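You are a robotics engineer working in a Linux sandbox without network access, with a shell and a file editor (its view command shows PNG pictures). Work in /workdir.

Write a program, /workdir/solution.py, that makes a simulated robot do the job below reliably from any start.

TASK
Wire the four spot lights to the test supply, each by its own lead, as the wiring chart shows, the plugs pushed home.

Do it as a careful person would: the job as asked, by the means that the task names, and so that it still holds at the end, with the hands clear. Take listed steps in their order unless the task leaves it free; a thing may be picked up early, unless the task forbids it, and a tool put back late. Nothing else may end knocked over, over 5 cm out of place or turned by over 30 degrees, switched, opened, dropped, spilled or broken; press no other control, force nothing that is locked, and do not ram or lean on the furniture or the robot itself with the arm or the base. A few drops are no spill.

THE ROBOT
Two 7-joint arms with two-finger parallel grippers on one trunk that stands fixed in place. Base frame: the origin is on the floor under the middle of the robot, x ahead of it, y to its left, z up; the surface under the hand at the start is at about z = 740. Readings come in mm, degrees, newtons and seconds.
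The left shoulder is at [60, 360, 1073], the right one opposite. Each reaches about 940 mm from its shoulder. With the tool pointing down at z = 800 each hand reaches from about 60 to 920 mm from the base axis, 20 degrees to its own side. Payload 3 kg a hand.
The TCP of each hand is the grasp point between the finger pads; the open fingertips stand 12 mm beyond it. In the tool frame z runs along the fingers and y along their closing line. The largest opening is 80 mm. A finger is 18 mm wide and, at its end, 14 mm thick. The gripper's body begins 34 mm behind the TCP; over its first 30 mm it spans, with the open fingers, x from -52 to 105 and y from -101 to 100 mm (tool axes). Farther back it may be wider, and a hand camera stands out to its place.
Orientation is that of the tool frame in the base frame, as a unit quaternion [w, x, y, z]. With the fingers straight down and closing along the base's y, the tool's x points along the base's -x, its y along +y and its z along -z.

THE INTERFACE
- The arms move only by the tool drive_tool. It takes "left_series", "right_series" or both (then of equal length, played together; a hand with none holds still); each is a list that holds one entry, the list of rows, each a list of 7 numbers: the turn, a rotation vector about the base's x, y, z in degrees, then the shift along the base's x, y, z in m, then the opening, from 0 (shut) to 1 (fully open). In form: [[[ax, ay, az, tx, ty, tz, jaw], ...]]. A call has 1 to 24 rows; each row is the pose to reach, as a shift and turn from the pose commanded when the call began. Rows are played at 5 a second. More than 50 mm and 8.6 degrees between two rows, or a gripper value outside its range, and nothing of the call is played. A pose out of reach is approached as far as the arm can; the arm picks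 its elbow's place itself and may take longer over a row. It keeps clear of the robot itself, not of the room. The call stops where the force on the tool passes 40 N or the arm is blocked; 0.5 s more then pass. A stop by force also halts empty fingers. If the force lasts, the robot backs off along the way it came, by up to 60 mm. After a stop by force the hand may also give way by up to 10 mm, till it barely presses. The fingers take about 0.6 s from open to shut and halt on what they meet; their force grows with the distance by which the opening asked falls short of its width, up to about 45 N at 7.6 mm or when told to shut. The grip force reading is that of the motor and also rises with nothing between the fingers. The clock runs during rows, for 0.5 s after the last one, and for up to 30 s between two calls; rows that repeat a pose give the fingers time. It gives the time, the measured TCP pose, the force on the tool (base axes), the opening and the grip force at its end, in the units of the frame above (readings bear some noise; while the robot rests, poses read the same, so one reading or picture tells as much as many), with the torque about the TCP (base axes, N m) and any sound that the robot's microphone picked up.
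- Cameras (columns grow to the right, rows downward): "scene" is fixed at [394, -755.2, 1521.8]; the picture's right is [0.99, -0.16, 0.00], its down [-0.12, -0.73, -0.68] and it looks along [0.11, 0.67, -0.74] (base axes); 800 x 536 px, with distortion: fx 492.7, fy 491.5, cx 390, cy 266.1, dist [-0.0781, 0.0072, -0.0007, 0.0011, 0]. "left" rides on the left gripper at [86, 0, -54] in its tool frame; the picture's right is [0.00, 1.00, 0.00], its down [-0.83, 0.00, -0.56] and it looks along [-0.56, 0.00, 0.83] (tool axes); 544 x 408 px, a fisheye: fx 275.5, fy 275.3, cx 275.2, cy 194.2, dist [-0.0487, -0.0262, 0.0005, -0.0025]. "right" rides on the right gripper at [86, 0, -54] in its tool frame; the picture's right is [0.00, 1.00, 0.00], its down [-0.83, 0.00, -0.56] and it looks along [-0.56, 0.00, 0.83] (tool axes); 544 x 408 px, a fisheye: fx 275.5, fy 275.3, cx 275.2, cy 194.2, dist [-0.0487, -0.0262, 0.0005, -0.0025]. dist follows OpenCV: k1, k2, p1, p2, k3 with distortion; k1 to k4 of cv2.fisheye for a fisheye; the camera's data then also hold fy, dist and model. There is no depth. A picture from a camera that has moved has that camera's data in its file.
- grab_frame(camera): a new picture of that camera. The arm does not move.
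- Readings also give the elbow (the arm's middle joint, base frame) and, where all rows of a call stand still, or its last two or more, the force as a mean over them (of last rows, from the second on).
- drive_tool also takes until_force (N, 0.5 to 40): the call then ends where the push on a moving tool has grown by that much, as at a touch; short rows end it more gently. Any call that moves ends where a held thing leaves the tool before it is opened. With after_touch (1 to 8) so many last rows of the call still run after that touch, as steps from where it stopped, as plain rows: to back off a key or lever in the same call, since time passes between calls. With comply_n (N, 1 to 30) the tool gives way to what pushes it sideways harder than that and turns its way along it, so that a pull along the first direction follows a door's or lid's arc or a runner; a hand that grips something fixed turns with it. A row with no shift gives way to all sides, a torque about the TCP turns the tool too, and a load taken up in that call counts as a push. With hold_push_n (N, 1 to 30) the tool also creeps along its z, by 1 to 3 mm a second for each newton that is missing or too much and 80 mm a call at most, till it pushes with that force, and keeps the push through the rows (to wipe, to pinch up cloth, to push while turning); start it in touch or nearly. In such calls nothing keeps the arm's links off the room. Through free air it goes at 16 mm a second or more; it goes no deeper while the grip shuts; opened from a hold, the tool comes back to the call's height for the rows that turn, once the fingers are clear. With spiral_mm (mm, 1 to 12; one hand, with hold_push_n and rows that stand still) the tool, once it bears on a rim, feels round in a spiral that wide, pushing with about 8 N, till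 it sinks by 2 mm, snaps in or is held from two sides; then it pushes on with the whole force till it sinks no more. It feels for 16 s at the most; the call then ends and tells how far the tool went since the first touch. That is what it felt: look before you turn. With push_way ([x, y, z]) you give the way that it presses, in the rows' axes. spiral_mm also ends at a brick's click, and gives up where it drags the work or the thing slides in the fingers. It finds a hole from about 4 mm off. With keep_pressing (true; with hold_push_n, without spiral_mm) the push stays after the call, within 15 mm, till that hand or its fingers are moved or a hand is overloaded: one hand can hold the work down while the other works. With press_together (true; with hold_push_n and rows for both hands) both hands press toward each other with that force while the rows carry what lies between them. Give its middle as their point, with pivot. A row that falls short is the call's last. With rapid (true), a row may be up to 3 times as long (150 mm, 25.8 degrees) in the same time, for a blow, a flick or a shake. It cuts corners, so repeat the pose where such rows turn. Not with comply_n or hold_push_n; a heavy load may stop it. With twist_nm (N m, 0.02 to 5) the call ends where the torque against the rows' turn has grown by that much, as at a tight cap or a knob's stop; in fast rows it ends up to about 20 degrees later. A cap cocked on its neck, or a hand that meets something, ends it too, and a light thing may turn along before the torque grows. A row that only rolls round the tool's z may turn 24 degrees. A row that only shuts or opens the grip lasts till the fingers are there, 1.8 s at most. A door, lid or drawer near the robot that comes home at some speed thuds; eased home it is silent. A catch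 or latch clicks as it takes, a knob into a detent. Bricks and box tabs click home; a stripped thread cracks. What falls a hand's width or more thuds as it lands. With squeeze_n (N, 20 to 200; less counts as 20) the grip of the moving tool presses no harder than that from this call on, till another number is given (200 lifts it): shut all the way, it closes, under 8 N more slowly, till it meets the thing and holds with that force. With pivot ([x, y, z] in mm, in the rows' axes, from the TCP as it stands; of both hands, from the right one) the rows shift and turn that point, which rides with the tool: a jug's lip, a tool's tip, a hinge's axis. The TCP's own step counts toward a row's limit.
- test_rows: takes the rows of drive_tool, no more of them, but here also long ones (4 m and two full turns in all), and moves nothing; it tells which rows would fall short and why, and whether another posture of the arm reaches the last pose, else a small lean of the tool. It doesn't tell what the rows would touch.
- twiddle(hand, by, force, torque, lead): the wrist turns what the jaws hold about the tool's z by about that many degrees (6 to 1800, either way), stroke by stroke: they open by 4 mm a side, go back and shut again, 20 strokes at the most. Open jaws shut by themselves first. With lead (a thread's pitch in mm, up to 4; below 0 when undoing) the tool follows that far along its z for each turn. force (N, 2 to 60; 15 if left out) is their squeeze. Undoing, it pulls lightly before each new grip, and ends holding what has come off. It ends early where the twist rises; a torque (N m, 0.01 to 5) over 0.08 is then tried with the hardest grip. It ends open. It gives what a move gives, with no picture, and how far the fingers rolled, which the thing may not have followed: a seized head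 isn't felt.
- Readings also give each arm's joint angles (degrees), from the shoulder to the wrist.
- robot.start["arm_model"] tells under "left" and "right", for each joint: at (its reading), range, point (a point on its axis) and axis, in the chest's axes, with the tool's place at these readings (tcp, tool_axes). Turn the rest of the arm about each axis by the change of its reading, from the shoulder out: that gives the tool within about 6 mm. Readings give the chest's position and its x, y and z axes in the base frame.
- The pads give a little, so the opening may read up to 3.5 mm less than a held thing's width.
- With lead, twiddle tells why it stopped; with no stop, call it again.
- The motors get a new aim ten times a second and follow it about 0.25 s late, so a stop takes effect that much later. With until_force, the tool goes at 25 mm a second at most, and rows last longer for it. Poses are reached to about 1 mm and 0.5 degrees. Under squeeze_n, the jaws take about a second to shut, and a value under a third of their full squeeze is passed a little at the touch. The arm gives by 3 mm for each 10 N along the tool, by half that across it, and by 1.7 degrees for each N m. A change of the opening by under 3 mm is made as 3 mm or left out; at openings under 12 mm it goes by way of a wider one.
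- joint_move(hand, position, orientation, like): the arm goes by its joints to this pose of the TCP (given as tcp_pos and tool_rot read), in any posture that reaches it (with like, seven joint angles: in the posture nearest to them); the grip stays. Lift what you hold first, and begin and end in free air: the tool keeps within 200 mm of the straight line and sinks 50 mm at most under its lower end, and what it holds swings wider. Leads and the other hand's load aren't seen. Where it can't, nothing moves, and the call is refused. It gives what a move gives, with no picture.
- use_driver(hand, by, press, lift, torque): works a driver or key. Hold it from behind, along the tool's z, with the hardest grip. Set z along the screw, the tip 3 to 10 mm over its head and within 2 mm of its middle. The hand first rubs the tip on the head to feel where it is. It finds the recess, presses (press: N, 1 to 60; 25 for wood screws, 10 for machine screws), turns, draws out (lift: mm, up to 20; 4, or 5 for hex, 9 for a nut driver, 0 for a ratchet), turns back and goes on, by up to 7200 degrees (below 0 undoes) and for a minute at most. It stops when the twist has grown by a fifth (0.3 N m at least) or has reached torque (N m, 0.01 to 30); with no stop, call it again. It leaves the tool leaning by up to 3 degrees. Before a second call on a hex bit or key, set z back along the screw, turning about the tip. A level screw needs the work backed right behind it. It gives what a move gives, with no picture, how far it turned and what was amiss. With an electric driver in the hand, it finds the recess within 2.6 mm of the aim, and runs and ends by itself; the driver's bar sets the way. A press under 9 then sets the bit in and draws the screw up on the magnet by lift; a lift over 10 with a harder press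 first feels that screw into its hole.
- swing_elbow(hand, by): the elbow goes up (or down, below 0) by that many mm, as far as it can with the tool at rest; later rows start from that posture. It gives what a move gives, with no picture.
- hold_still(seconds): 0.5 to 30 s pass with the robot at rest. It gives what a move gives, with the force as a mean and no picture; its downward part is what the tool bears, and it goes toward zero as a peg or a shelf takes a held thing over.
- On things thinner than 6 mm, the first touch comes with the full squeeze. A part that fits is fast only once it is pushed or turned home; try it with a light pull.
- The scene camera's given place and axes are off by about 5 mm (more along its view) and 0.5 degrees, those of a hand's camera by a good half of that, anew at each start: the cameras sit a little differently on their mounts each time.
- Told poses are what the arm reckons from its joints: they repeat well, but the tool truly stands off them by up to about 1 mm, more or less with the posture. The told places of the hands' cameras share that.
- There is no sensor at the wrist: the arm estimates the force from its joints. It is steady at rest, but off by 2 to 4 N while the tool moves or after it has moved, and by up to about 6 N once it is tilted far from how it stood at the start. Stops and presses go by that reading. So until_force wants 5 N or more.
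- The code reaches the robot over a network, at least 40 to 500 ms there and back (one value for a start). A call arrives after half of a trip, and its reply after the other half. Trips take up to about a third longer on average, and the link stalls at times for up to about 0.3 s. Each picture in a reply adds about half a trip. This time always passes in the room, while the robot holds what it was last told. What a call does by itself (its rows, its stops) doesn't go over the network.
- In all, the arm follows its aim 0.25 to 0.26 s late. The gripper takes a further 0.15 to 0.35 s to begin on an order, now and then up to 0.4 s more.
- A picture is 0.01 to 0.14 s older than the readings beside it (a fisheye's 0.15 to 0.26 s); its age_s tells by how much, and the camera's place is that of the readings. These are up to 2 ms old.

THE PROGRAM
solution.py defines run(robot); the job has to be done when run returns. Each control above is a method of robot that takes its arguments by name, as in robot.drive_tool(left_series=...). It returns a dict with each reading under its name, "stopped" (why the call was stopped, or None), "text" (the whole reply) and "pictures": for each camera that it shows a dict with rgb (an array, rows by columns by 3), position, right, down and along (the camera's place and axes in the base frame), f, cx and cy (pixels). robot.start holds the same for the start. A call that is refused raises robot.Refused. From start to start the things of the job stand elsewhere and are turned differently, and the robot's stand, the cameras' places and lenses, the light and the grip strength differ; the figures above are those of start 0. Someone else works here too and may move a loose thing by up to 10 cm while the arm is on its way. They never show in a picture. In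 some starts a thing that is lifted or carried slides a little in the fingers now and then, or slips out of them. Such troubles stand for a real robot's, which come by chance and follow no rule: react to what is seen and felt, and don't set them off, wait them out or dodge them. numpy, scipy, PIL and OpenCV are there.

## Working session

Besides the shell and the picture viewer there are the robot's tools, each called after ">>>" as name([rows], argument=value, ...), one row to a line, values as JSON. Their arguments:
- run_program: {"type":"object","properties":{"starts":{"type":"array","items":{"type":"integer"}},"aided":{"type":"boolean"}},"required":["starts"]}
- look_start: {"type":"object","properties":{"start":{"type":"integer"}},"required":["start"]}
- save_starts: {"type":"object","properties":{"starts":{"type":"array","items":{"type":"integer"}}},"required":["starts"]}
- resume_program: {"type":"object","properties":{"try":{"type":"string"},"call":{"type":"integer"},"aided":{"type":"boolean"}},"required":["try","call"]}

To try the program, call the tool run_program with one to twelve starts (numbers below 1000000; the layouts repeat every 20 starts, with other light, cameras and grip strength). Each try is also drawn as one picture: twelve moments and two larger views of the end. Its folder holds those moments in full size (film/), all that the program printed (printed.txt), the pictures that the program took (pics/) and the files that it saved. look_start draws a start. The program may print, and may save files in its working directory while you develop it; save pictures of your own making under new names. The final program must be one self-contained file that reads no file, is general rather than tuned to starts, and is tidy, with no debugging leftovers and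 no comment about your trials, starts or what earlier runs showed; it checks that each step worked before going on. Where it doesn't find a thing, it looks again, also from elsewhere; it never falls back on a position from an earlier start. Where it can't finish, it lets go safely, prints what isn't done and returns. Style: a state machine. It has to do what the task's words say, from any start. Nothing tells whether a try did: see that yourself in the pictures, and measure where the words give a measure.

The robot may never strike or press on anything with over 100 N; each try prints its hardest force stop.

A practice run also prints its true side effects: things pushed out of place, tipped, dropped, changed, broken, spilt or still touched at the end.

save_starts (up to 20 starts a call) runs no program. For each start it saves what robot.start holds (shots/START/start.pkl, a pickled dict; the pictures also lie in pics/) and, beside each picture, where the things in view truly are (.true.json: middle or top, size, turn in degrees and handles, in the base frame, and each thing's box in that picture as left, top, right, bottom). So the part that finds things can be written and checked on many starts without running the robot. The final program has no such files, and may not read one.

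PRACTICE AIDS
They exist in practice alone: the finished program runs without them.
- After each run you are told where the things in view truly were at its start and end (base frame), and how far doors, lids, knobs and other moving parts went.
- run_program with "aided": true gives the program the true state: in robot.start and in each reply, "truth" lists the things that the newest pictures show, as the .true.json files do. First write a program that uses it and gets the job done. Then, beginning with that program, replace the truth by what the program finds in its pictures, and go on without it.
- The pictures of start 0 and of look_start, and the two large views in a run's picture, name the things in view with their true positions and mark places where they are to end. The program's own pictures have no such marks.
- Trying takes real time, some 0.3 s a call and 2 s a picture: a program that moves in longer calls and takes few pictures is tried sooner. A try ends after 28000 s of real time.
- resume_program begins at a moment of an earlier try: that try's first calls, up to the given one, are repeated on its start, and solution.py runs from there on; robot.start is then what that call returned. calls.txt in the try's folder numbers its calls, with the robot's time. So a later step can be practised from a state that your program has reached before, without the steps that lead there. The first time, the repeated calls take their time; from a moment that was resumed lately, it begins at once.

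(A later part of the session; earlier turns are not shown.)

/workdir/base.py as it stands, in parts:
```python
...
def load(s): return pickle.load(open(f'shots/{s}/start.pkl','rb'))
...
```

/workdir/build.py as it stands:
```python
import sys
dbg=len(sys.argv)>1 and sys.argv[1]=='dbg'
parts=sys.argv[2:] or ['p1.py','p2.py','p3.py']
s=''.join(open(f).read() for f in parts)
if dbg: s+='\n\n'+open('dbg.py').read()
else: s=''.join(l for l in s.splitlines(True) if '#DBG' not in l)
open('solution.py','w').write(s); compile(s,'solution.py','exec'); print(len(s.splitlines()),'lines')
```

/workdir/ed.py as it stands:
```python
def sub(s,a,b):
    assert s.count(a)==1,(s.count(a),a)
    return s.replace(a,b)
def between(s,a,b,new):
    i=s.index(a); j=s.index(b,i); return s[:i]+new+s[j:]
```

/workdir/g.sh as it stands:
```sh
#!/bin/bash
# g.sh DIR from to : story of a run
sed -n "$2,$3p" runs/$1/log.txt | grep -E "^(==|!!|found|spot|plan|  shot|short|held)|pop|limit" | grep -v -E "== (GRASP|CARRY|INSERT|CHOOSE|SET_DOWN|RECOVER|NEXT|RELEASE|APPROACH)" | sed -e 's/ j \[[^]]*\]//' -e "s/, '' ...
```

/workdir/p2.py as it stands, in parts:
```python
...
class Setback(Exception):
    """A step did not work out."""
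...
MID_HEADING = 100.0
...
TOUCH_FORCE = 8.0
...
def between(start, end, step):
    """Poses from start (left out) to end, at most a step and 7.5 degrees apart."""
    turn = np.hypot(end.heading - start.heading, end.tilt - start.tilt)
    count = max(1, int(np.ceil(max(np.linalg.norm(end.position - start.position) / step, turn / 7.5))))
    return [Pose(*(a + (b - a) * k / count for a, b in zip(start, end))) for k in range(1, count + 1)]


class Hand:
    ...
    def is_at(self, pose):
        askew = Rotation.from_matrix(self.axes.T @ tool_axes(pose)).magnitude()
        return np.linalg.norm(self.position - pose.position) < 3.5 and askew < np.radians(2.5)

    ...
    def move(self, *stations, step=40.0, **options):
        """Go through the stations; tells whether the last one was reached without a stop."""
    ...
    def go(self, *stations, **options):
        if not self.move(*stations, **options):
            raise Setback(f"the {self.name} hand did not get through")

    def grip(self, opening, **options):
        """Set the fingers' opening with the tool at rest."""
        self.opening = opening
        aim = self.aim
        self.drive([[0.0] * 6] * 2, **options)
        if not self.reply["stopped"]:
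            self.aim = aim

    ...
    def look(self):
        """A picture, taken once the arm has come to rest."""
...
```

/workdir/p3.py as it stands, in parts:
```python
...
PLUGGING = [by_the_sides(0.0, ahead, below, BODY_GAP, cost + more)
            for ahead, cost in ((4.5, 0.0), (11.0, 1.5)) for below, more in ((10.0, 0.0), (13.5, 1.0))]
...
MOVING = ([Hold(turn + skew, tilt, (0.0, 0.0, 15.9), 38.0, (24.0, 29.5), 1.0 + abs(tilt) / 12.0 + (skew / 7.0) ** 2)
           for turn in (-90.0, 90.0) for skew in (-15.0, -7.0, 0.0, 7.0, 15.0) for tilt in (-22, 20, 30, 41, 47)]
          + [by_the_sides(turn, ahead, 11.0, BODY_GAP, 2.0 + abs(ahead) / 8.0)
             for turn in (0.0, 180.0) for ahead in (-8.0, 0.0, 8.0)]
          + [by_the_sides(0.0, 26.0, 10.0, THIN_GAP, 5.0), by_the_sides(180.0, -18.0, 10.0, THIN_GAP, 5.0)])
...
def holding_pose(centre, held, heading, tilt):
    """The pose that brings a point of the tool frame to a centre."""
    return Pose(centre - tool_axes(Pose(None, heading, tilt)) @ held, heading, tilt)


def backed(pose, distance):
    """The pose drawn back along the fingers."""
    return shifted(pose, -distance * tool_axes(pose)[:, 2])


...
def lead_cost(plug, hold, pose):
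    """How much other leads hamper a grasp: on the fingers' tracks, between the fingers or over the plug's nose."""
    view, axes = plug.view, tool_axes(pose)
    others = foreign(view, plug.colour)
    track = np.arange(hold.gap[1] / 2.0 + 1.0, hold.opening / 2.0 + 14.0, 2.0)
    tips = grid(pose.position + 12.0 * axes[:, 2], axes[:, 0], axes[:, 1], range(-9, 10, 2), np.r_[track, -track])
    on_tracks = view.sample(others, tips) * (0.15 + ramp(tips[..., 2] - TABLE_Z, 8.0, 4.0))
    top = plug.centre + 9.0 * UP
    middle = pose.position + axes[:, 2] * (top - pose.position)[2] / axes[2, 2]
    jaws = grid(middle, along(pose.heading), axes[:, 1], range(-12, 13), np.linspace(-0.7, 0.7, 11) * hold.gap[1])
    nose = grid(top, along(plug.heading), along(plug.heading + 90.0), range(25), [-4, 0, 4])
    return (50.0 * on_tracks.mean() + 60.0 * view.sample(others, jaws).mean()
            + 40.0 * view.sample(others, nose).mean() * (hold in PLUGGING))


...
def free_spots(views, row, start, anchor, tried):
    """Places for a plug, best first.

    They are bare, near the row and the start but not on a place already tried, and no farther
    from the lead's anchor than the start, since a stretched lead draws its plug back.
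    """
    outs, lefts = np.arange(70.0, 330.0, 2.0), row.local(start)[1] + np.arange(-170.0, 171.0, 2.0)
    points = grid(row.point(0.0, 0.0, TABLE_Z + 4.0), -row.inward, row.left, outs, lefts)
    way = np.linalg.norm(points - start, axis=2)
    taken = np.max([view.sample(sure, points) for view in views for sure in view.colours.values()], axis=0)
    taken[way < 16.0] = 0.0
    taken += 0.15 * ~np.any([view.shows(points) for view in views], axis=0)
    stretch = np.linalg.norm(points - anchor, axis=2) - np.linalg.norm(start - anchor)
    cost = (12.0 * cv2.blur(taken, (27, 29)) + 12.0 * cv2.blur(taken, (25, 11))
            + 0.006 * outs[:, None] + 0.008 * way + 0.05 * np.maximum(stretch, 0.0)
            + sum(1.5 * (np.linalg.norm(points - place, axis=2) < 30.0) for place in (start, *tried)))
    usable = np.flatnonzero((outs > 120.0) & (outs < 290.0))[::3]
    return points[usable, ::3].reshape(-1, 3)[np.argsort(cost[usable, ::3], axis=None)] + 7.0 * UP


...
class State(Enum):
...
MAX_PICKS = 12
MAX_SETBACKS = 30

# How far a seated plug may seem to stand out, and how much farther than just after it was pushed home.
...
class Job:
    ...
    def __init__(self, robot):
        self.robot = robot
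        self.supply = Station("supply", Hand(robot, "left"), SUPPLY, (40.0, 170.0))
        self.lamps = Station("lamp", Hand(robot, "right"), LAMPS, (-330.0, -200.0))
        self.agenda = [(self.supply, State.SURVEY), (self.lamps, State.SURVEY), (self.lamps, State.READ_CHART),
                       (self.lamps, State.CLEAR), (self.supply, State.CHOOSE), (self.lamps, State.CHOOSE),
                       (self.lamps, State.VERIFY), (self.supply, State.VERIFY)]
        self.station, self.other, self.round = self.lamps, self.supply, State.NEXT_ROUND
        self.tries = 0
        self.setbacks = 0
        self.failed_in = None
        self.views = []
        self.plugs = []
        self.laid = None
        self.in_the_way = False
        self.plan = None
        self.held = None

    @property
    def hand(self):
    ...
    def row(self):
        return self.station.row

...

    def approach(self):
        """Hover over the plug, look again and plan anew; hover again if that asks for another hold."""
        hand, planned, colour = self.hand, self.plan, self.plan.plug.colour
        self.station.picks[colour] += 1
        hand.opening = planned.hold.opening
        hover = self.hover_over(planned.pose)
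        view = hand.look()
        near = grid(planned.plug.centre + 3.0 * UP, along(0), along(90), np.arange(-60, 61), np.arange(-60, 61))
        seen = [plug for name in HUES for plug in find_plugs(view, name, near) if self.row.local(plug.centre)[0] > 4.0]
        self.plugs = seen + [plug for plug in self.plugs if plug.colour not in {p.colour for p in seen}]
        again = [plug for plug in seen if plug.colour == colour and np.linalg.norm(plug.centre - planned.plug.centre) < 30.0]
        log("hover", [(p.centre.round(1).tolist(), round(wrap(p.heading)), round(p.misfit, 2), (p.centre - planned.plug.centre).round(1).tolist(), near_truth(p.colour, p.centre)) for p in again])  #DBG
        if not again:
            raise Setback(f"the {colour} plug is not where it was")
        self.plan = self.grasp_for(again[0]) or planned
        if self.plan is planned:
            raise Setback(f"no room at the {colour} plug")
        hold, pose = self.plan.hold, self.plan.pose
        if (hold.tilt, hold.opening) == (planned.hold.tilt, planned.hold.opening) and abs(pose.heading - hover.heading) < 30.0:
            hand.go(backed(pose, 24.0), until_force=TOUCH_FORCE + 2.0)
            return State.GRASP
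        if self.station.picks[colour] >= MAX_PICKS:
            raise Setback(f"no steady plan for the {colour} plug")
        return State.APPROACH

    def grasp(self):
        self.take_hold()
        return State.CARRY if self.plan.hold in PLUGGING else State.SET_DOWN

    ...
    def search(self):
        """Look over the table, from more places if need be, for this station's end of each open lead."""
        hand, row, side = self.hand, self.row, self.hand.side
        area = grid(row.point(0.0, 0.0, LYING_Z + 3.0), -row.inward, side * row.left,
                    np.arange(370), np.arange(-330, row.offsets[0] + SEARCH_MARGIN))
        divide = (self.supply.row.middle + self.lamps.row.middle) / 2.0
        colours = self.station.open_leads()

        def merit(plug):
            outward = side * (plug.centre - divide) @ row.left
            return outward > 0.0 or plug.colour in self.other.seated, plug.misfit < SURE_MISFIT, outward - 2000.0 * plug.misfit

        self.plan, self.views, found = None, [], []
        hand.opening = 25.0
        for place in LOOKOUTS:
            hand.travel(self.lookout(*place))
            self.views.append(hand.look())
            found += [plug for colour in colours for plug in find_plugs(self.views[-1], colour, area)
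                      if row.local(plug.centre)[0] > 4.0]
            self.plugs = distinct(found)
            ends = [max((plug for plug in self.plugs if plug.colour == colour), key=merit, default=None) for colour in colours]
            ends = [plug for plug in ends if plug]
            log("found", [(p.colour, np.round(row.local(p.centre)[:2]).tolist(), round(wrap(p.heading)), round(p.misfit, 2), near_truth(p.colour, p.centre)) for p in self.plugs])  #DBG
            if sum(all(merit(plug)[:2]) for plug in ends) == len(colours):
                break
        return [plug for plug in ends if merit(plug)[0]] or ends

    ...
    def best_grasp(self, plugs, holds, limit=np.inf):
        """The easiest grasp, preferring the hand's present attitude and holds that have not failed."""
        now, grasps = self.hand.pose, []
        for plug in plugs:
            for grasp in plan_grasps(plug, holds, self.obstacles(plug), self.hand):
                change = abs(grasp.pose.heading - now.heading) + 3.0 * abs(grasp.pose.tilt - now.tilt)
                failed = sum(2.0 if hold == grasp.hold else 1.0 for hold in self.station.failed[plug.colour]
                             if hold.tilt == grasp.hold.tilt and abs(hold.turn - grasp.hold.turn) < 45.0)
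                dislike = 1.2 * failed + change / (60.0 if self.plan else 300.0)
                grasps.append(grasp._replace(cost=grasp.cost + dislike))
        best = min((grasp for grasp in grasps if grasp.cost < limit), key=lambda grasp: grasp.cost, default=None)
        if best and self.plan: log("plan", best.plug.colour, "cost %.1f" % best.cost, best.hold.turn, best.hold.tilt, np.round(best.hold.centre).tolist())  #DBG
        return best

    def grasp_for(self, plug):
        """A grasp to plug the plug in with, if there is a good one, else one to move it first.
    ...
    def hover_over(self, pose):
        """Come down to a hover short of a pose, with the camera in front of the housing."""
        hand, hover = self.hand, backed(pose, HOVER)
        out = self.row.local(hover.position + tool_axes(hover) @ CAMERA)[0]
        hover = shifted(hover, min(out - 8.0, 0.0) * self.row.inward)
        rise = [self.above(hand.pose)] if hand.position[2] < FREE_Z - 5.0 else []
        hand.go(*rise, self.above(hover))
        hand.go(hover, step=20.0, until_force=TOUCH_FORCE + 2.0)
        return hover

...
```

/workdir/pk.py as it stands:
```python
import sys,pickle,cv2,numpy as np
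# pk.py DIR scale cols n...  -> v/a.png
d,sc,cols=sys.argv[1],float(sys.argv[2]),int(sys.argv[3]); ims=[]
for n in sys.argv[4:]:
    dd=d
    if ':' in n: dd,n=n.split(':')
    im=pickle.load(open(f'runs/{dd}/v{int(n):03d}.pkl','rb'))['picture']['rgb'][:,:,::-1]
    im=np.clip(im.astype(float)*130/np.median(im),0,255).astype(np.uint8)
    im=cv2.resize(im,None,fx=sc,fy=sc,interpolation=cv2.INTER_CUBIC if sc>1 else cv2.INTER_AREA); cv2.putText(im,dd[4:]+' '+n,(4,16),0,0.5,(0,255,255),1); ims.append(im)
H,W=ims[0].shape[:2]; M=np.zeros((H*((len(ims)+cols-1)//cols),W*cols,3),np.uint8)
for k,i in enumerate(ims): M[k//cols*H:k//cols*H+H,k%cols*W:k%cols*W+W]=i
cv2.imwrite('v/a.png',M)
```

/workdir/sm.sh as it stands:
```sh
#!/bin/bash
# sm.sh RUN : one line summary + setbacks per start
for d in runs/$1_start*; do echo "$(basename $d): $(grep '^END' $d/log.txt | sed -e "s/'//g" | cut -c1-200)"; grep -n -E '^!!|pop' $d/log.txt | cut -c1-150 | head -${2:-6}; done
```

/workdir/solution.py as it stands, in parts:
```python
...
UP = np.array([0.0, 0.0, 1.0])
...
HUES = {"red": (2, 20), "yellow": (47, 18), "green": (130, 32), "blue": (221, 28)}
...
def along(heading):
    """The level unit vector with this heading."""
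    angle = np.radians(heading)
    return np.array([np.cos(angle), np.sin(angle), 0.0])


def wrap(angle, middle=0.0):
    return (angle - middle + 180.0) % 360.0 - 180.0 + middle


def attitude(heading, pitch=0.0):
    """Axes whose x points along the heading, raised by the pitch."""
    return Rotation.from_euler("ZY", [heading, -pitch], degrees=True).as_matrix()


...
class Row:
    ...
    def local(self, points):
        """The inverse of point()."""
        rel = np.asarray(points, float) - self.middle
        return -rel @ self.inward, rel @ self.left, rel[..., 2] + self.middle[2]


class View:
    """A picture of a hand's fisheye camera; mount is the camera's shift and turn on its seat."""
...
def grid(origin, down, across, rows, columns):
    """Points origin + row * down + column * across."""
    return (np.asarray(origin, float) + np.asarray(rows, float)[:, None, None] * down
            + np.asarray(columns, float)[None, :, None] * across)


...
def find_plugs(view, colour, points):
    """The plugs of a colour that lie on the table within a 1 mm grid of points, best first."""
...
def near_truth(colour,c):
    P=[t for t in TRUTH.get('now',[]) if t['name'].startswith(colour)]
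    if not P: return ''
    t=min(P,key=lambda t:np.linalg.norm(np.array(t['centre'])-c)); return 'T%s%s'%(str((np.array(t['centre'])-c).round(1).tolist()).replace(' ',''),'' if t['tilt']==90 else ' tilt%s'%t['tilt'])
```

>>> run_program(starts=[144,154,132,156,157,158,159,164])

```text
start 144: the program ran to its end; ended at 617 s after 350 calls; force stops 0; side effects: none; picture: runs/024_start144/film.png
truly, at the start (base frame, mm): red lead middle [444.0, -206.0, 743.0]; red plug middle [417.0, 34.0, 747.0], turned 16.0 degrees; red plug middle [471.0, -445.0, 747.0], turned 16.0 degrees; blue lead middle [535.0, -85.0, 744.0]; blue plug middle [540.0, 140.0, 747.0], turned 0.0 degrees; blue plug middle [530.0, -309.0, 747.0], turned -87.0 degrees; yellow lead middle [389.0, -71.0, 743.0]; yellow plug middle [386.0, 170.0, 747.0], turned 8.0 degrees; yellow plug middle [391.0, -312.0, 747.0], turned 10.0 degrees; green lead middle [523.0, -217.0, 744.0]; green plug middle [528.0, 5.0, 747.0], turned -87.0 degrees; green plug middle [526.0, -442.0, 747.0], turned 8.0 degrees; wiring chart middle [805.0, -52.0, 908.0], turned -97.0 degrees; green stick lamp middle [544.0, 361.0, 803.0], turned -170.0 degrees; red stick lamp middle [480.0, 361.0, 803.0], turned -130.0 degrees; red stick lamp middle [544.0, 425.0, 803.0], turned -10.0 degrees
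truly, at the end (base frame, mm): red lead middle [518.0, -56.0, 765.0]; red plug middle [560.0, 159.0, 780.0], turned 12.0 degrees; red plug middle [561.0, -279.0, 780.0], turned -114.0 degrees; blue lead middle [481.0, -32.0, 758.0]; blue plug middle [560.0, 110.0, 780.0], turned 10.0 degrees; blue plug middle [561.0, -115.0, 780.0], turned 154.0 degrees; yellow lead middle [497.0, -145.0, 761.0]; yellow plug middle [561.0, 60.0, 780.0], turned 82.0 degrees; yellow plug middle [561.0, -360.0, 780.0], turned 112.0 degrees; green lead middle [497.0, -142.0, 759.0]; green plug middle [561.0, 10.0, 780.0], turned 39.0 degrees; green plug middle [561.0, -197.0, 780.0], turned 175.0 degrees; red stick lamp middle [416.0, 425.0, 803.0], turned 150.0 degrees; green stick lamp middle [416.0, 361.0, 803.0], turned 30.0 degrees; green stick lamp middle [416.0, 489.0, 803.0], turned -50.0 degrees; red stick lamp middle [480.0, 425.0, 803.0], turned -90.0 degrees
All four lamps are wired as the chart shows.

start 154: the program ran to its end; ended at 587 s after 304 calls; force stops 0; side effects: none; picture: runs/024_start154/film.png
truly, at the start (base frame, mm): red lead middle [354.0, -88.0, 743.0]; red plug middle [346.0, 156.0, 747.0], turned 66.0 degrees; red plug middle [338.0, -329.0, 747.0], turned -99.0 degrees; blue lead middle [517.0, -135.0, 743.0]; blue plug middle [473.0, 90.0, 747.0], turned 28.0 degrees; blue plug middle [561.0, -359.0, 747.0], turned 30.0 degrees; yellow lead middle [328.0, -246.0, 743.0]; yellow plug middle [304.0, -25.0, 747.0], turned -35.0 degrees; yellow plug middle [380.0, -469.0, 747.0], turned -18.0 degrees; green lead middle [426.0, -59.0, 743.0]; green plug middle [444.0, 169.0, 747.0], turned 12.0 degrees; green plug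 middle [408.0, -287.0, 747.0], turned 10.0 degrees; red stick lamp middle [480.0, 311.0, 803.0], turned -130.0 degrees; green stick lamp middle [544.0, 311.0, 803.0], turned -170.0 degrees; green stick lamp middle [416.0, 311.0, 803.0], turned 30.0 degrees; red stick lamp middle [480.0, 375.0, 803.0], turned -90.0 degrees
truly, at the end (base frame, mm): red lead middle [510.0, -106.0, 776.0]; red plug middle [560.0, 109.0, 780.0], turned -84.0 degrees; red plug middle [561.0, -329.0, 780.0], turned -167.0 degrees; blue lead middle [455.0, -61.0, 756.0]; blue plug middle [561.0, 60.0, 780.0], turned -33.0 degrees; blue plug middle [561.0, -165.0, 779.0], turned 176.0 degrees; yellow lead middle [502.0, -197.0, 773.0]; yellow plug middle [561.0, 9.0, 780.0], turned 85.0 degrees; yellow plug middle [561.0, -411.0, 780.0], turned -148.0 degrees; green lead middle [451.0, -136.0, 755.0]; green plug middle [561.0, -40.0, 780.0], turned -12.0 degrees; green plug middle [561.0, -247.0, 780.0], turned 172.0 degrees; green stick lamp middle [416.0, 439.0, 803.0], turned -50.0 degrees; red stick lamp middle [416.0, 375.0, 803.0], turned 150.0 degrees; green stick lamp middle [480.0, 439.0, 803.0], turned 110.0 degrees; red stick lamp middle [480.0, 375.0, 803.0], turned -90.0 degrees
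All four lamps are wired as the chart shows.

start 132: the program ran to its end; ended at 714 s after 390 calls; force stops 0; side effects: none; picture: runs/024_start132/film.png
truly, at the start (base frame, mm): red lead middle [408.0, -154.0, 743.0]; red plug middle [389.0, 87.0, 747.0], turned 14.0 degrees; red plug middle [427.0, -393.0, 747.0], turned 14.0 degrees; blue lead middle [545.0, -143.0, 743.0]; blue plug middle [529.0, 85.0, 747.0], turned 22.0 degrees; blue plug middle [562.0, -372.0, 747.0], turned 23.0 degrees; yellow lead middle [341.0, -158.0, 743.0]; yellow plug middle [305.0, 80.0, 747.0], turned 16.0 degrees; yellow plug middle [377.0, -396.0, 747.0], turned 18.0 degrees; green lead middle [489.0, -50.0, 743.0]; green plug middle [473.0, 178.0, 747.0], turned 21.0 degrees; green plug middle [505.0, -278.0, 747.0], turned 18.0 degrees; green stick lamp middle [544.0, 361.0, 803.0], turned -170.0 degrees; red stick lamp middle [480.0, 361.0, 803.0], turned -130.0 degrees; wiring chart middle [805.0, -28.0, 908.0], turned -86.0 degrees; bowl guard middle [520.0, -620.0, 759.0], turned -90.0 degrees
truly, at the end (base frame, mm): red lead middle [508.0, -53.0, 768.0]; red plug middle [561.0, 160.0, 780.0], turned -78.0 degrees; red plug middle [561.0, -278.0, 780.0], turned -104.0 degrees; blue lead middle [481.0, -20.0, 761.0]; blue plug middle [561.0, 110.0, 780.0], turned 20.0 degrees; blue plug middle [561.0, -115.0, 780.0], turned -107.0 degrees; yellow lead middle [504.0, -145.0, 764.0]; yellow plug middle [561.0, 60.0, 780.0], turned 68.0 degrees; yellow plug middle [561.0, -360.0, 780.0], turned 122.0 degrees; green lead middle [483.0, -119.0, 755.0]; green plug middle [561.0, 10.0, 780.0], turned -4.0 degrees; green plug middle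 [467.0, -309.0, 747.0], turned 155.0 degrees; red stick lamp middle [544.0, 425.0, 803.0], turned -10.0 degrees; guard nut middle [355.0, -605.0, 746.0], turned -90.0 degrees; fan motor middle [340.0, -700.0, 797.0], turned -82.0 degrees; bowl guard middle [520.0, -620.0, 759.0], turned -90.0 degrees
approach: no steady plan for the green plug
Not plugged in: the green lead at the lamp

start 156: the program ran to its end; ended at 536 s after 317 calls; force stops 0; side effects: none; picture: runs/024_start156/film.png
truly, at the start (base frame, mm): red lead middle [511.0, -122.0, 743.0]; red plug middle [570.0, 112.0, 747.0], turned -6.0 degrees; red plug middle [445.0, -352.0, 747.0], turned -5.0 degrees; blue lead middle [553.0, -29.0, 743.0]; blue plug middle [544.0, 199.0, 747.0], turned 28.0 degrees; blue plug middle [580.0, -257.0, 747.0], turned 31.0 degrees; yellow lead middle [370.0, -141.0, 743.0]; yellow plug middle [363.0, 99.0, 747.0], turned 9.0 degrees; yellow plug middle [378.0, -382.0, 747.0], turned 11.0 degrees; green lead middle [478.0, -147.0, 743.0]; green plug middle [465.0, 82.0, 747.0], turned 25.0 degrees; green plug middle [490.0, -376.0, 747.0], turned -177.0 degrees; green stick lamp middle [594.0, 361.0, 803.0], turned -170.0 degrees; red stick lamp middle [530.0, 361.0, 803.0], turned -130.0 degrees; green stick lamp middle [466.0, 361.0, 803.0], turned 30.0 degrees; red stick lamp middle [594.0, 425.0, 803.0], turned -10.0 degrees
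truly, at the end (base frame, mm): red lead middle [559.0, -56.0, 770.0]; red plug middle [610.0, 159.0, 780.0], turned -8.0 degrees; red plug middle [611.0, -278.0, 780.0], turned -95.0 degrees; blue lead middle [506.0, -9.0, 754.0]; blue plug middle [610.0, 110.0, 779.0], turned 1.0 degrees; blue plug middle [611.0, -115.0, 780.0], turned 126.0 degrees; yellow lead middle [550.0, -147.0, 772.0]; yellow plug middle [611.0, 60.0, 780.0], turned -83.0 degrees; yellow plug middle [611.0, -361.0, 780.0], turned 177.0 degrees; green lead middle [536.0, -126.0, 761.0]; green plug middle [610.0, 10.0, 779.0], turned 8.0 degrees; green plug middle [611.0, -197.0, 780.0], turned 89.0 degrees; red stick lamp middle [466.0, 425.0, 803.0], turned 150.0 degrees; green stick lamp middle [466.0, 361.0, 803.0], turned 30.0 degrees; green stick lamp middle [466.0, 489.0, 803.0], turned -50.0 degrees; red stick lamp middle [530.0, 425.0, 803.0], turned -90.0 degrees
All four lamps are wired as the chart shows.

start 157: the program ran to its end; ended at 698 s after 371 calls; force stops 0; side effects: none; picture: runs/024_start157/film.png
truly, at the start (base frame, mm): red lead middle [524.0, -213.0, 743.0]; red plug middle [469.0, 22.0, 747.0], turned 22.0 degrees; red plug middle [578.0, -447.0, 747.0], turned 23.0 degrees; blue lead middle [609.0, -31.0, 743.0]; blue plug middle [586.0, 197.0, 747.0], turned 25.0 degrees; blue plug middle [633.0, -258.0, 747.0], turned 20.0 degrees; yellow lead middle [444.0, -188.0, 743.0]; yellow plug middle [389.0, 46.0, 747.0], turned 21.0 degrees; yellow plug middle [500.0, -423.0, 747.0], turned 22.0 degrees; green lead middle [620.0, -142.0, 743.0]; green plug middle [637.0, 88.0, 747.0], turned 61.0 degrees; green plug middle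 [657.0, -369.0, 747.0], turned 54.0 degrees; red stick lamp middle [580.0, 361.0, 803.0], turned -130.0 degrees; green stick lamp middle [516.0, 361.0, 803.0], turned 30.0 degrees; green stick lamp middle [644.0, 361.0, 803.0], turned -170.0 degrees; red stick lamp middle [580.0, 425.0, 803.0], turned -90.0 degrees
truly, at the end (base frame, mm): red lead middle [609.0, -55.0, 774.0]; red plug middle [660.0, 159.0, 780.0], turned 90.0 degrees; red plug middle [661.0, -278.0, 780.0], turned -94.0 degrees; blue lead middle [556.0, -9.0, 756.0]; blue plug middle [661.0, 110.0, 780.0], turned 26.0 degrees; blue plug middle [661.0, -115.0, 780.0], turned 69.0 degrees; yellow lead middle [600.0, -146.0, 775.0]; yellow plug middle [661.0, 60.0, 780.0], turned -78.0 degrees; yellow plug middle [661.0, -361.0, 780.0], turned -79.0 degrees; green lead middle [546.0, -98.0, 759.0]; green plug middle [661.0, 10.0, 780.0], turned 72.0 degrees; green plug middle [661.0, -197.0, 780.0], turned -141.0 degrees; red stick lamp middle [516.0, 425.0, 803.0], turned 150.0 degrees; green stick lamp middle [516.0, 361.0, 803.0], turned 30.0 degrees; green stick lamp middle [516.0, 489.0, 803.0], turned -50.0 degrees; guard nut middle [455.0, -605.0, 746.0], turned -90.0 degrees
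approach: the right hand did not get through
All four lamps are wired as the chart shows.

start 158: the program ran to its end; ended at 605 s after 298 calls; force stops 0; side effects: none; picture: runs/024_start158/film.png
truly, at the start (base frame, mm): red lead middle [454.0, 60.0, 743.0]; red plug middle [475.0, 300.0, 747.0], turned -5.0 degrees; red plug middle [429.0, -180.0, 747.0], turned 19.0 degrees; blue lead middle [568.0, 37.0, 743.0]; blue plug middle [556.0, 266.0, 747.0], turned 20.0 degrees; blue plug middle [581.0, -191.0, 747.0], turned 22.0 degrees; yellow lead middle [339.0, -7.0, 743.0]; yellow plug middle [354.0, 233.0, 747.0], turned 4.0 degrees; yellow plug middle [325.0, -247.0, 747.0], turned 6.0 degrees; green lead middle [440.0, 55.0, 743.0]; green plug middle [417.0, 282.0, 747.0], turned 23.0 degrees; green plug middle [466.0, -172.0, 747.0], turned -172.0 degrees; green stick lamp middle [594.0, 461.0, 803.0], turned -170.0 degrees; red stick lamp middle [530.0, 461.0, 803.0], turned -130.0 degrees; wiring chart middle [852.0, 118.0, 908.0], turned -90.0 degrees; green stick lamp middle [466.0, 461.0, 803.0], turned 30.0 degrees
truly, at the end (base frame, mm): red lead middle [562.0, 44.0, 769.0]; red plug middle [610.0, 259.0, 780.0], turned 71.0 degrees; red plug middle [611.0, -178.0, 780.0], turned -163.0 degrees; blue lead middle [503.0, 97.0, 756.0]; blue plug middle [611.0, 210.0, 780.0], turned -76.0 degrees; blue plug middle [611.0, -15.0, 780.0], turned 130.0 degrees; yellow lead middle [546.0, -45.0, 769.0]; yellow plug middle [611.0, 160.0, 780.0], turned -33.0 degrees; yellow plug middle [611.0, -260.0, 780.0], turned -69.0 degrees; green lead middle [548.0, -30.0, 767.0]; green plug middle [611.0, 110.0, 780.0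], turned 19.0 degrees; green plug middle [611.0, -97.0, 780.0], turned -140.0 degrees; green stick lamp middle [466.0, 461.0, 803.0], turned 30.0 degrees; red stick lamp middle [466.0, 525.0, 803.0], turned 150.0 degrees; fan motor middle [390.0, -600.0, 797.0], turned -82.0 degrees; red stick lamp middle [530.0, 461.0, 803.0], turned -130.0 degrees
All four lamps are wired as the chart shows.

start 159: the program ran to its end; ended at 601 s after 321 calls; force stops 0; side effects: none; picture: runs/024_start159/film.png
truly, at the start (base frame, mm): red lead middle [359.0, -38.0, 743.0]; red plug middle [349.0, 199.0, 747.0], turned -158.0 degrees; red plug middle [370.0, -276.0, 747.0], turned -26.0 degrees; blue lead middle [515.0, 78.0, 743.0]; blue plug middle [466.0, 301.0, 747.0], turned 30.0 degrees; blue plug middle [565.0, -146.0, 747.0], turned 32.0 degrees; yellow lead middle [363.0, 28.0, 744.0]; yellow plug middle [391.0, 260.0, 747.0], turned -68.0 degrees; yellow plug middle [336.0, -206.0, 747.0], turned -172.0 degrees; green lead middle [421.0, -40.0, 743.0]; green plug middle [418.0, 189.0, 747.0], turned 21.0 degrees; green plug middle [425.0, -268.0, 747.0], turned 19.0 degrees; green stick lamp middle [544.0, 461.0, 803.0], turned -170.0 degrees; red stick lamp middle [480.0, 461.0, 803.0], turned -130.0 degrees; green stick lamp middle [416.0, 461.0, 803.0], turned 30.0 degrees; light switch rocker middle [935.0, -150.0, 1193.0], turned to 7.0 degrees (shut -7.0, open 7.0)
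truly, at the end (base frame, mm): red lead middle [510.0, 43.0, 776.0]; red plug middle [560.0, 259.0, 780.0], turned -68.0 degrees; blue lead middle [454.0, 95.0, 756.0]; blue plug middle [561.0, 210.0, 780.0], turned 69.0 degrees; blue plug middle [561.0, -15.0, 780.0], turned -166.0 degrees; yellow lead middle [505.0, -46.0, 775.0]; yellow plug middle [561.0, 160.0, 780.0], turned 92.0 degrees; yellow plug middle [561.0, -261.0, 780.0], turned -170.0 degrees; green lead middle [451.0, 2.0, 755.0]; green plug middle [561.0, 110.0, 780.0], turned -5.0 degrees; green plug middle [561.0, -97.0, 779.0], turned 161.0 degrees; green stick lamp middle [416.0, 461.0, 803.0], turned 30.0 degrees; red stick lamp middle [480.0, 461.0, 803.0], turned -130.0 degrees; red stick lamp middle [416.0, 525.0, 803.0], turned 150.0 degrees; red stick lamp middle [480.0, 525.0, 803.0], turned -90.0 degrees; fan motor middle [340.0, -600.0, 797.0], turned -82.0 degrees
truly, parts that move: light switch rocker turns from -7 (shut) to 7 (open) degrees: 7 at the start, 7 to 7 on the way, 7 at the end
All four lamps are wired as the chart shows.

start 164: the program ran to its end; ended at 595 s after 354 calls; force stops 0; side effects: none; picture: runs/024_start164/film.png
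truly, at the start (base frame, mm): red lead middle [444.0, -206.0, 743.0]; red plug middle [417.0, 34.0, 747.0], turned 16.0 degrees; red plug middle [471.0, -445.0, 747.0], turned 16.0 degrees; blue lead middle [535.0, -85.0, 744.0]; blue plug middle [540.0, 141.0, 747.0], turned 0.0 degrees; blue plug middle [531.0, -309.0, 747.0], turned -87.0 degrees; yellow lead middle [389.0, -71.0, 743.0]; yellow plug middle [386.0, 170.0, 747.0], turned 8.0 degrees; yellow plug middle [391.0, -311.0, 747.0], turned 10.0 degrees; green lead middle [523.0, -217.0, 744.0]; green plug middle [528.0, 6.0, 747.0], turned -87.0 degrees; green plug middle [526.0, -441.0, 747.0], turned 8.0 degrees; green stick lamp middle [544.0, 361.0, 803.0], turned -170.0 degrees; wiring chart middle [805.0, -52.0, 908.0], turned -97.0 degrees; red stick lamp middle [480.0, 361.0, 803.0], turned -130.0 degrees; red stick lamp middle [544.0, 425.0, 803.0], turned -10.0 degrees
truly, at the end (base frame, mm): red lead middle [510.0, -55.0, 775.0]; red plug middle [560.0, 159.0, 780.0], turned 91.0 degrees; red plug middle [560.0, -278.0, 779.0], turned 145.0 degrees; blue lead middle [459.0, -13.0, 756.0]; blue plug middle [561.0, 110.0, 780.0], turned 16.0 degrees; blue plug middle [561.0, -115.0, 780.0], turned -164.0 degrees; yellow lead middle [502.0, -147.0, 772.0]; yellow plug middle [560.0, 59.0, 780.0], turned -102.0 degrees; yellow plug middle [561.0, -361.0, 780.0], turned 166.0 degrees; green lead middle [476.0, -114.0, 756.0]; green plug middle [561.0, 10.0, 779.0], turned -8.0 degrees; green plug middle [561.0, -197.0, 779.0], turned -169.0 degrees; guard nut middle [355.0, -605.0, 746.0], turned -90.0 degrees; fan motor middle [340.0, -700.0, 797.0], turned -82.0 degrees; bowl guard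 middle [520.0, -620.0, 759.0], turned -90.0 degrees
All four lamps are wired as the chart shows.
```

```bash
cd /workdir; ./sm.sh 024 10; grep -h "^creep" runs/024_*/log.txt | grep -v nan | awk '{printf "%s ", $4}'; echo; grep -h "^calibrate" runs/024_*/log.txt | awk '{printf "%s/%s ", $(NF-2), $NF}'; echo; n=$(grep -n "CHOOSE lamp" runs/024_start132/log.txt | head -1 | cut -d: -f1); ./g.sh 024_start132 $n 2000 | cut -c1-5000
```

```text
024_start132: END t 713.4 setbacks 1 {blue: 2, green: 2, red: 2, yellow: 1} {blue: 3, green: 12, red: 1, yellow: 1} [the green lead at the lamp]
347:!! SETBACK in APPROACH no steady plan for the green plug
024_start144: END t 617.4 setbacks 0 {blue: 2, green: 2, red: 1, yellow: 1} {green: 2, blue: 3, red: 1, yellow: 1} []
024_start154: END t 586.7 setbacks 0 {blue: 2, green: 1, red: 1, yellow: 1} {blue: 2, green: 1, yellow: 1, red: 1} []
024_start156: END t 535.5 setbacks 0 {red: 2, blue: 2, green: 1, yellow: 1} {blue: 2, green: 1, red: 1, yellow: 1} []
024_start157: END t 697.7 setbacks 1 {green: 2, blue: 2, red: 1, yellow: 1} {green: 4, blue: 2, red: 2, yellow: 1} []
363:!! SETBACK in APPROACH the right hand did not get through
024_start158: END t 604.5 setbacks 0 {blue: 2, red: 1, green: 1, yellow: 1} {blue: 2, green: 1, red: 1, yellow: 1} []
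024_start159: END t 601.0 setbacks 0 {blue: 2, green: 1, yellow: 1, red: 1} {blue: 2, green: 1, red: 2, yellow: 1} []
024_start164: END t 594.5 setbacks 0 {blue: 2, green: 2, red: 1, yellow: 1} {blue: 2, green: 2, red: 1, yellow: 1} []
-0.09 0.24 0.14 0.99 -0.07 0.62 0.05 0.07 0.09 0.13 0.53 0.20 0.53 0.01 0.02 -0.03 -0.25 -0.08 0.02 -0.36 0.07 -0.30 0.11 -0.27 0.07 0.20 0.22 -0.14 0.42 -0.51 0.05 -0.24 -0.04 0.14 0.37 -0.15 0.15 0.14 -0.08 0.11 0.10 0.04 -0.07 -0.22 0.39 0.18 0.18 -0.16 -0.26 0.01 0.06 -0.14 0.74 0.03 -0.06 -0.24 0.01 -0.09 -0.15 -0.14 0.66 0.02 0.18 -0.42 
0.2/0.27 780.32/0.24 780.07/0.18 780.1/0.49 780.73/0.2 780.02/0.25 0./0.14 780.02/0.23 780.35/0.18 780.34/0.26 781.01/0.34 780.18/0.17 -0./0.26 780.14/0.17 780.37/0.22 779.79/0.24 
#39|found [(green,[58,-66],-95,0.15),(blue,[137,-46],-91,0.15),(yellow,[199,-104],-94,0.15),(red,[164,-11],-86,0.17)]|#40|plan green cost 3.2 -90 -22 [0,0,16]|spot [128,34,751]|#41|found [(blue,[136,-32],-88,0.15),(yellow,[198,-99],-95,0.16),(red,[164,-9],-86,0.18),(green,[119,25],-123,0.22)]|#42|plan green cost 15 0 20 [-11,0,8]|#43|plan green cost 9.2 -83 20 [0,0,16]|#44|plan green cost 14.7 0 20 [-11,0,8]|#45|plan green cost 9.2 -83 20 [0,0,16]|#46|plan green cost 14.9 0 20 [-11,0,8]|#47|plan green cost 9.3 -83 20 [0,0,16]|#48|plan green cost 14.9 0 20 [-11,0,8]|#49|plan green cost 11.3 -75 20 [0,0,16]|#50|plan green cost 14.6 0 20 [-11,0,8]|#51|plan green cost 9.2 -83 20 [0,0,16]|#52|plan green cost 14.9 0 20 [-11,0,8]|!! SETBACK in APPROACH no steady plan for the green plug|#53|found [(blue,[136,-32],-88,0.15),(yellow,[198,-98],-95,0.16),(red,[164,-9],-87,0.18)]|#54|plan blue cost 5.9 -83 20 [0,0,16]|spot [218,25,751]|#55|found [(yellow,[198,-98],-96,0.16),(blue,[228,-2],-113,0.16),(red,[164,-9],-86,0.17)]|#56|plan blue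 cost 2.3 0 20 [-0,0,14]|#57|held blue ahead 1.2 pitch -0.5|short 0.2|#58|#59|found [(yellow,[198,-96],-96,0.16),(red,[164,-7],-87,0.17)]|#60|plan red cost 0 0 20 [1,0,11]|#61|held red ahead 0.8 pitch 1.5|short 0.1|#62|#63|found [(yellow,[198,-92],-95,0.15)]|#64|plan yellow cost -0 0 20 [1,0,11]|#65|held yellow ahead 1.2 pitch -1.3|short -0.2|#66|VERIFY lamp None|#67|#68|#69|VERIFY supply None|#70|PRESS supply red|short -0.5|#71|VERIFY supply None|#72|#73|#74|#75|FINISH supply None|
```

```bash
cd /workdir && python3 pk.py 024_start132 0.95 3 39 40 41 42 43 53; sed -n 358,366p runs/024_start157/log.txt | cut -c1-170
```

```text
  shot 50 right
found [('green', [172.0, -100.0], -100, 0.15, ''), ('yellow', [190.0, -100.0], -92, 0.15, '')]
== APPROACH lamp green
  .r t526 [547.7, -340.2, 884.9] h-183.2 t46.9 F [1, 2, 0] g 38.5 N0 j [-47, 54, 60, 98, -28, 101, 30] e167   
  .r t531 [548.1, -340.2, 792.7] h-183.2 t46.4 F [0, 1, 3] g 38.5 N0 j [-44, 62, 54, 97, -34, 94, 30] e172 {'until_force': 10.0} TOUCH 
!! SETBACK in APPROACH the right hand did not get through
== RECOVER lamp green
  .r t534 [569.7, -342.0, 884.8] h-183.4 t46.7 F [1, 1, 0] g 38.5 N0 j [-44, 55, 57, 92, -28, 103, 28] e155   
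== CHOOSE lamp None
```

View /workdir/v/a.png

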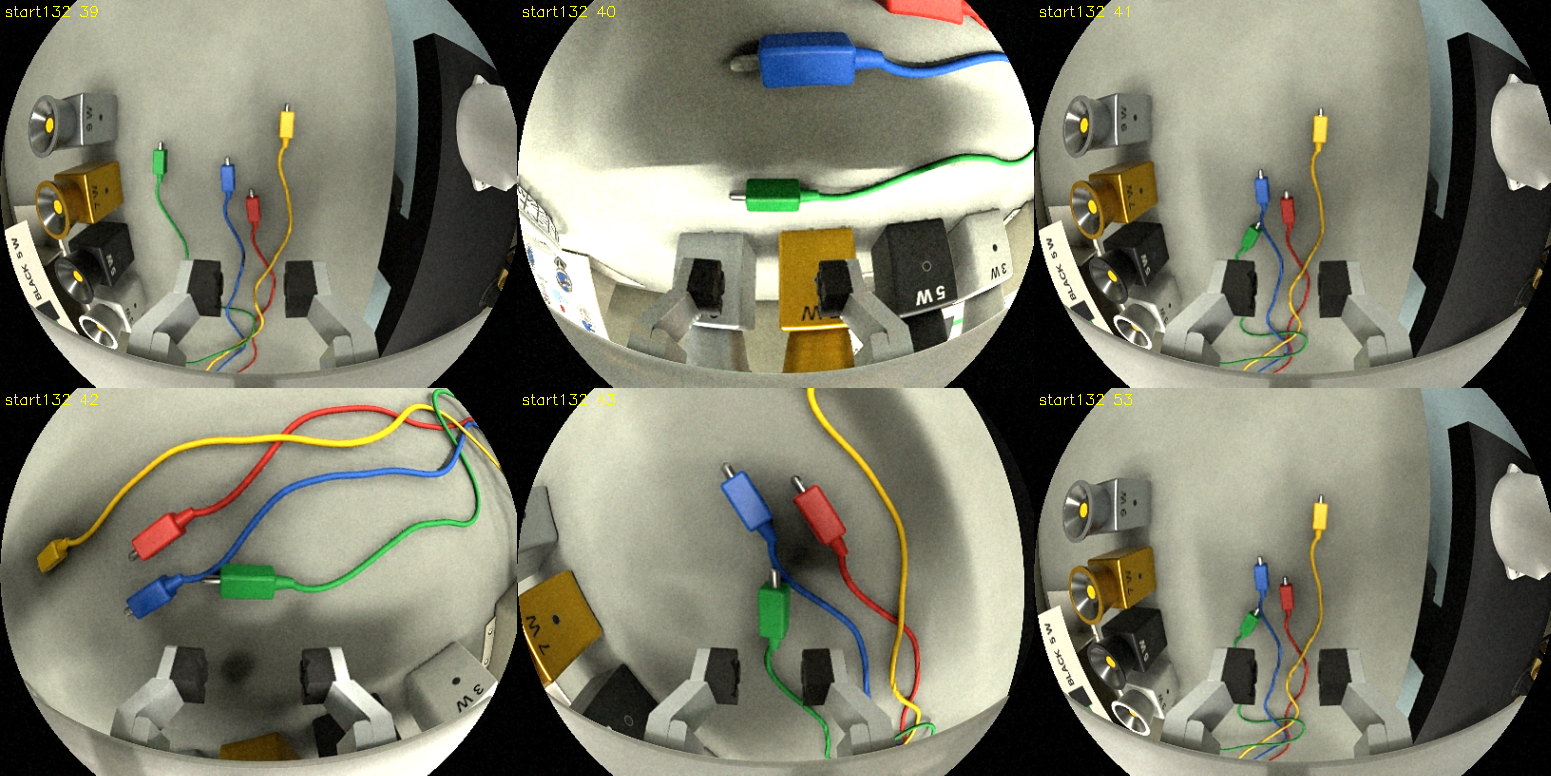

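```bash
cd /workdir && python3 - <<'E'
from ed import *
s=open('p2.py').read()
s=sub(s,"    def grip(self, opening",'''    def feel_to(self, pose):
        """Go to a pose slowly, and no farther than a touch."""
        self.move(pose, step=20.0, until_force=TOUCH_FORCE + 2.0)
        if not self.is_at(pose):
            raise Setback(f"the {self.name} hand touched something")

    def grip(self, opening''')
open('p2.py','w').write(s)
s=open('p3.py').read()
s=sub(s,"        hand.go(hover, step=20.0, until_force=TOUCH_FORCE + 2.0)\n","        hand.feel_to(hover)\n")
s=between(s,"    def approach(self):","    def grasp(self):",'''    def approach(self):
        """Hover over the plug, look again and plan anew; hover again if that asks for another attitude."""
        hand, planned, colour = self.hand, self.plan, self.plan.plug.colour
        self.station.picks[colour] += self.hovers == 0
        self.hovers += 1
        hand.opening = planned.hold.opening
        self.hover_over(planned.pose)
        view, place = hand.look(), planned.plug.centre
        near = grid(place + 3.0 * UP, along(0), along(90), np.arange(-60, 61), np.arange(-60, 61))
        seen = [plug for name in HUES for plug in find_plugs(view, name, near) if self.row.local(plug.centre)[0] > 4.0]
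        self.plugs = seen + [plug for plug in self.plugs if plug.colour not in {other.colour for other in seen}]
        again = [plug for plug in seen if plug.colour == colour and np.linalg.norm(plug.centre - place) < 30.0]
        log("hover", [(p.centre.round(1).tolist(), round(wrap(p.heading)), round(p.misfit, 2), (p.centre - planned.plug.centre).round(1).tolist(), near_truth(p.colour, p.centre)) for p in again])  #DBG
        if not again:
            raise Setback(f"the {colour} plug is not where it was")
        grasp = self.grasp_for(again[0])
        if grasp is None or self.hovers > MAX_HOVERS:
            raise Setback(f"no good hold on the {colour} plug")
        self.plan = grasp
        if (grasp.hold.opening != hand.opening or grasp.hold.tilt != planned.hold.tilt
                or abs(grasp.pose.heading - hand.pose.heading) > 30.0):
            return State.APPROACH
        hand.feel_to(backed(grasp.pose, 24.0))
        return State.GRASP

''')
s=sub(s,"MAX_SETBACKS = 30\n","MAX_HOVERS = 4\nMAX_SETBACKS = 30\n")
s=sub(s,"        self.plan = None\n        self.held = None\n","        self.plan = None\n        self.hovers = 0\n        self.held = None\n")
s=sub(s,"        self.plan, self.views, found = None, [], []\n","        self.plan, self.hovers, self.views, found = None, 0, [], []\n")
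s=sub(s,'''        """The easiest grasp, preferring the hand's present attitude and holds that have not failed."""
''','''        """The easiest grasp, preferring holds that have not failed and, the longer it hovers, the hand's attitude."""
''')
s=sub(s,"change / (60.0 if self.plan else 300.0)","change * (0.2 + self.hovers ** 2) / 70.0")
s=sub(s,'''    nose = grid(top, along(plug.heading), along(plug.heading + 90.0), range(25), [-4, 0, 4])
''','''    forward, left = along(plug.heading), along(plug.heading + 90.0)
    nose = np.vstack([grid(top, forward, left, range(14), [-4, 0, 4]),
                      grid(plug.centre + 2.0 * UP, forward, left, range(16, 24), [-0.5, 0, 0.5])])
''')
s=sub(s,"        hand.feel_to(hover)\n        return hover\n","        hand.feel_to(hover)\n")
open('p3.py','w').write(s)
E
python3 build.py dbg; cat > t11.py <<'E'
import pickle,sys
exec(open('solution.py').read())
def log(*a): pass
d,n,colour=sys.argv[1],int(sys.argv[2]),sys.argv[3]
p=pickle.load(open(f'runs/{d}/v{n:03d}.pkl','rb')); v=View(p['picture'],p['mount'])
near=grid([p['pos'][0],p['pos'][1],750],along(0),along(90),np.arange(-120,121),np.arange(-120,121))
plug=find_plugs(v,colour,near)[0]; side=1 if p['hand']=='left' else -1
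for h in PLUGGING+MOVING[-8:]+[m for m in MOVING if m.tilt==20 and abs(m.turn)==90]:
    pose=holding_pose(plug.centre,h.centre,wrap(plug.heading+h.turn,MID_HEADING*side),h.tilt)
    print(h.turn,np.round(h.centre).tolist(),'%.1f+%.1f'%(h.cost,lead_cost(plug,h,pose)),end=' | ')
print()
E
python3 t11.py 024_start132 43 green;python3 t11.py 024_start132 42 green
```

```text
1265 lines
0.0 [1.0, 0.0, 11.0] 0.0+0.4 | 0.0 [-0.0, 0.0, 14.0] 1.0+0.2 | 0.0 [7.0, 0.0, 13.0] 1.5+0.0 | 0.0 [6.0, 0.0, 16.0] 2.5+0.0 | 0.0 [-11.0, 0.0, 8.0] 3.0+7.3 | 0.0 [-4.0, 0.0, 10.0] 2.0+1.0 | 0.0 [4.0, 0.0, 13.0] 3.0+0.0 | 180.0 [-11.0, 0.0, 8.0] 3.0+0.0 | 180.0 [-4.0, 0.0, 10.0] 2.0+1.0 | 180.0 [4.0, 0.0, 13.0] 3.0+6.3 | 0.0 [21.0, 0.0, 18.0] 5.0+0.1 | 180.0 [-20.0, 0.0, 3.0] 5.0+0.0 | -90.0 [0.0, 0.0, 16.0] 2.7+2.3 | 90.0 [0.0, 0.0, 16.0] 2.7+4.1 | 
0.0 [1.0, 0.0, 11.0] 0.0+1.4 | 0.0 [-0.0, 0.0, 14.0] 1.0+0.6 | 0.0 [7.0, 0.0, 13.0] 1.5+0.2 | 0.0 [6.0, 0.0, 16.0] 2.5+0.1 | 0.0 [-11.0, 0.0, 8.0] 3.0+8.1 | 0.0 [-4.0, 0.0, 10.0] 2.0+2.4 | 0.0 [4.0, 0.0, 13.0] 3.0+0.4 | 180.0 [-11.0, 0.0, 8.0] 3.0+0.0 | 180.0 [-4.0, 0.0, 10.0] 2.0+2.6 | 180.0 [4.0, 0.0, 13.0] 3.0+7.6 | 0.0 [21.0, 0.0, 18.0] 5.0+0.0 | 180.0 [-20.0, 0.0, 3.0] 5.0+0.0 | -90.0 [0.0, 0.0, 16.0] 2.7+2.4 | 90.0 [0.0, 0.0, 16.0] 2.7+4.2 | 
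```

```bash
cd /workdir && python3 - <<'E'
from ed import *
s=open('p3.py').read()
s=sub(s,"(outs > 120.0) & (outs < 290.0)","(outs > 136.0) & (outs < 290.0)")
open('p3.py','w').write(s)
E
python3 build.py dbg
```

```text
1265 lines
```

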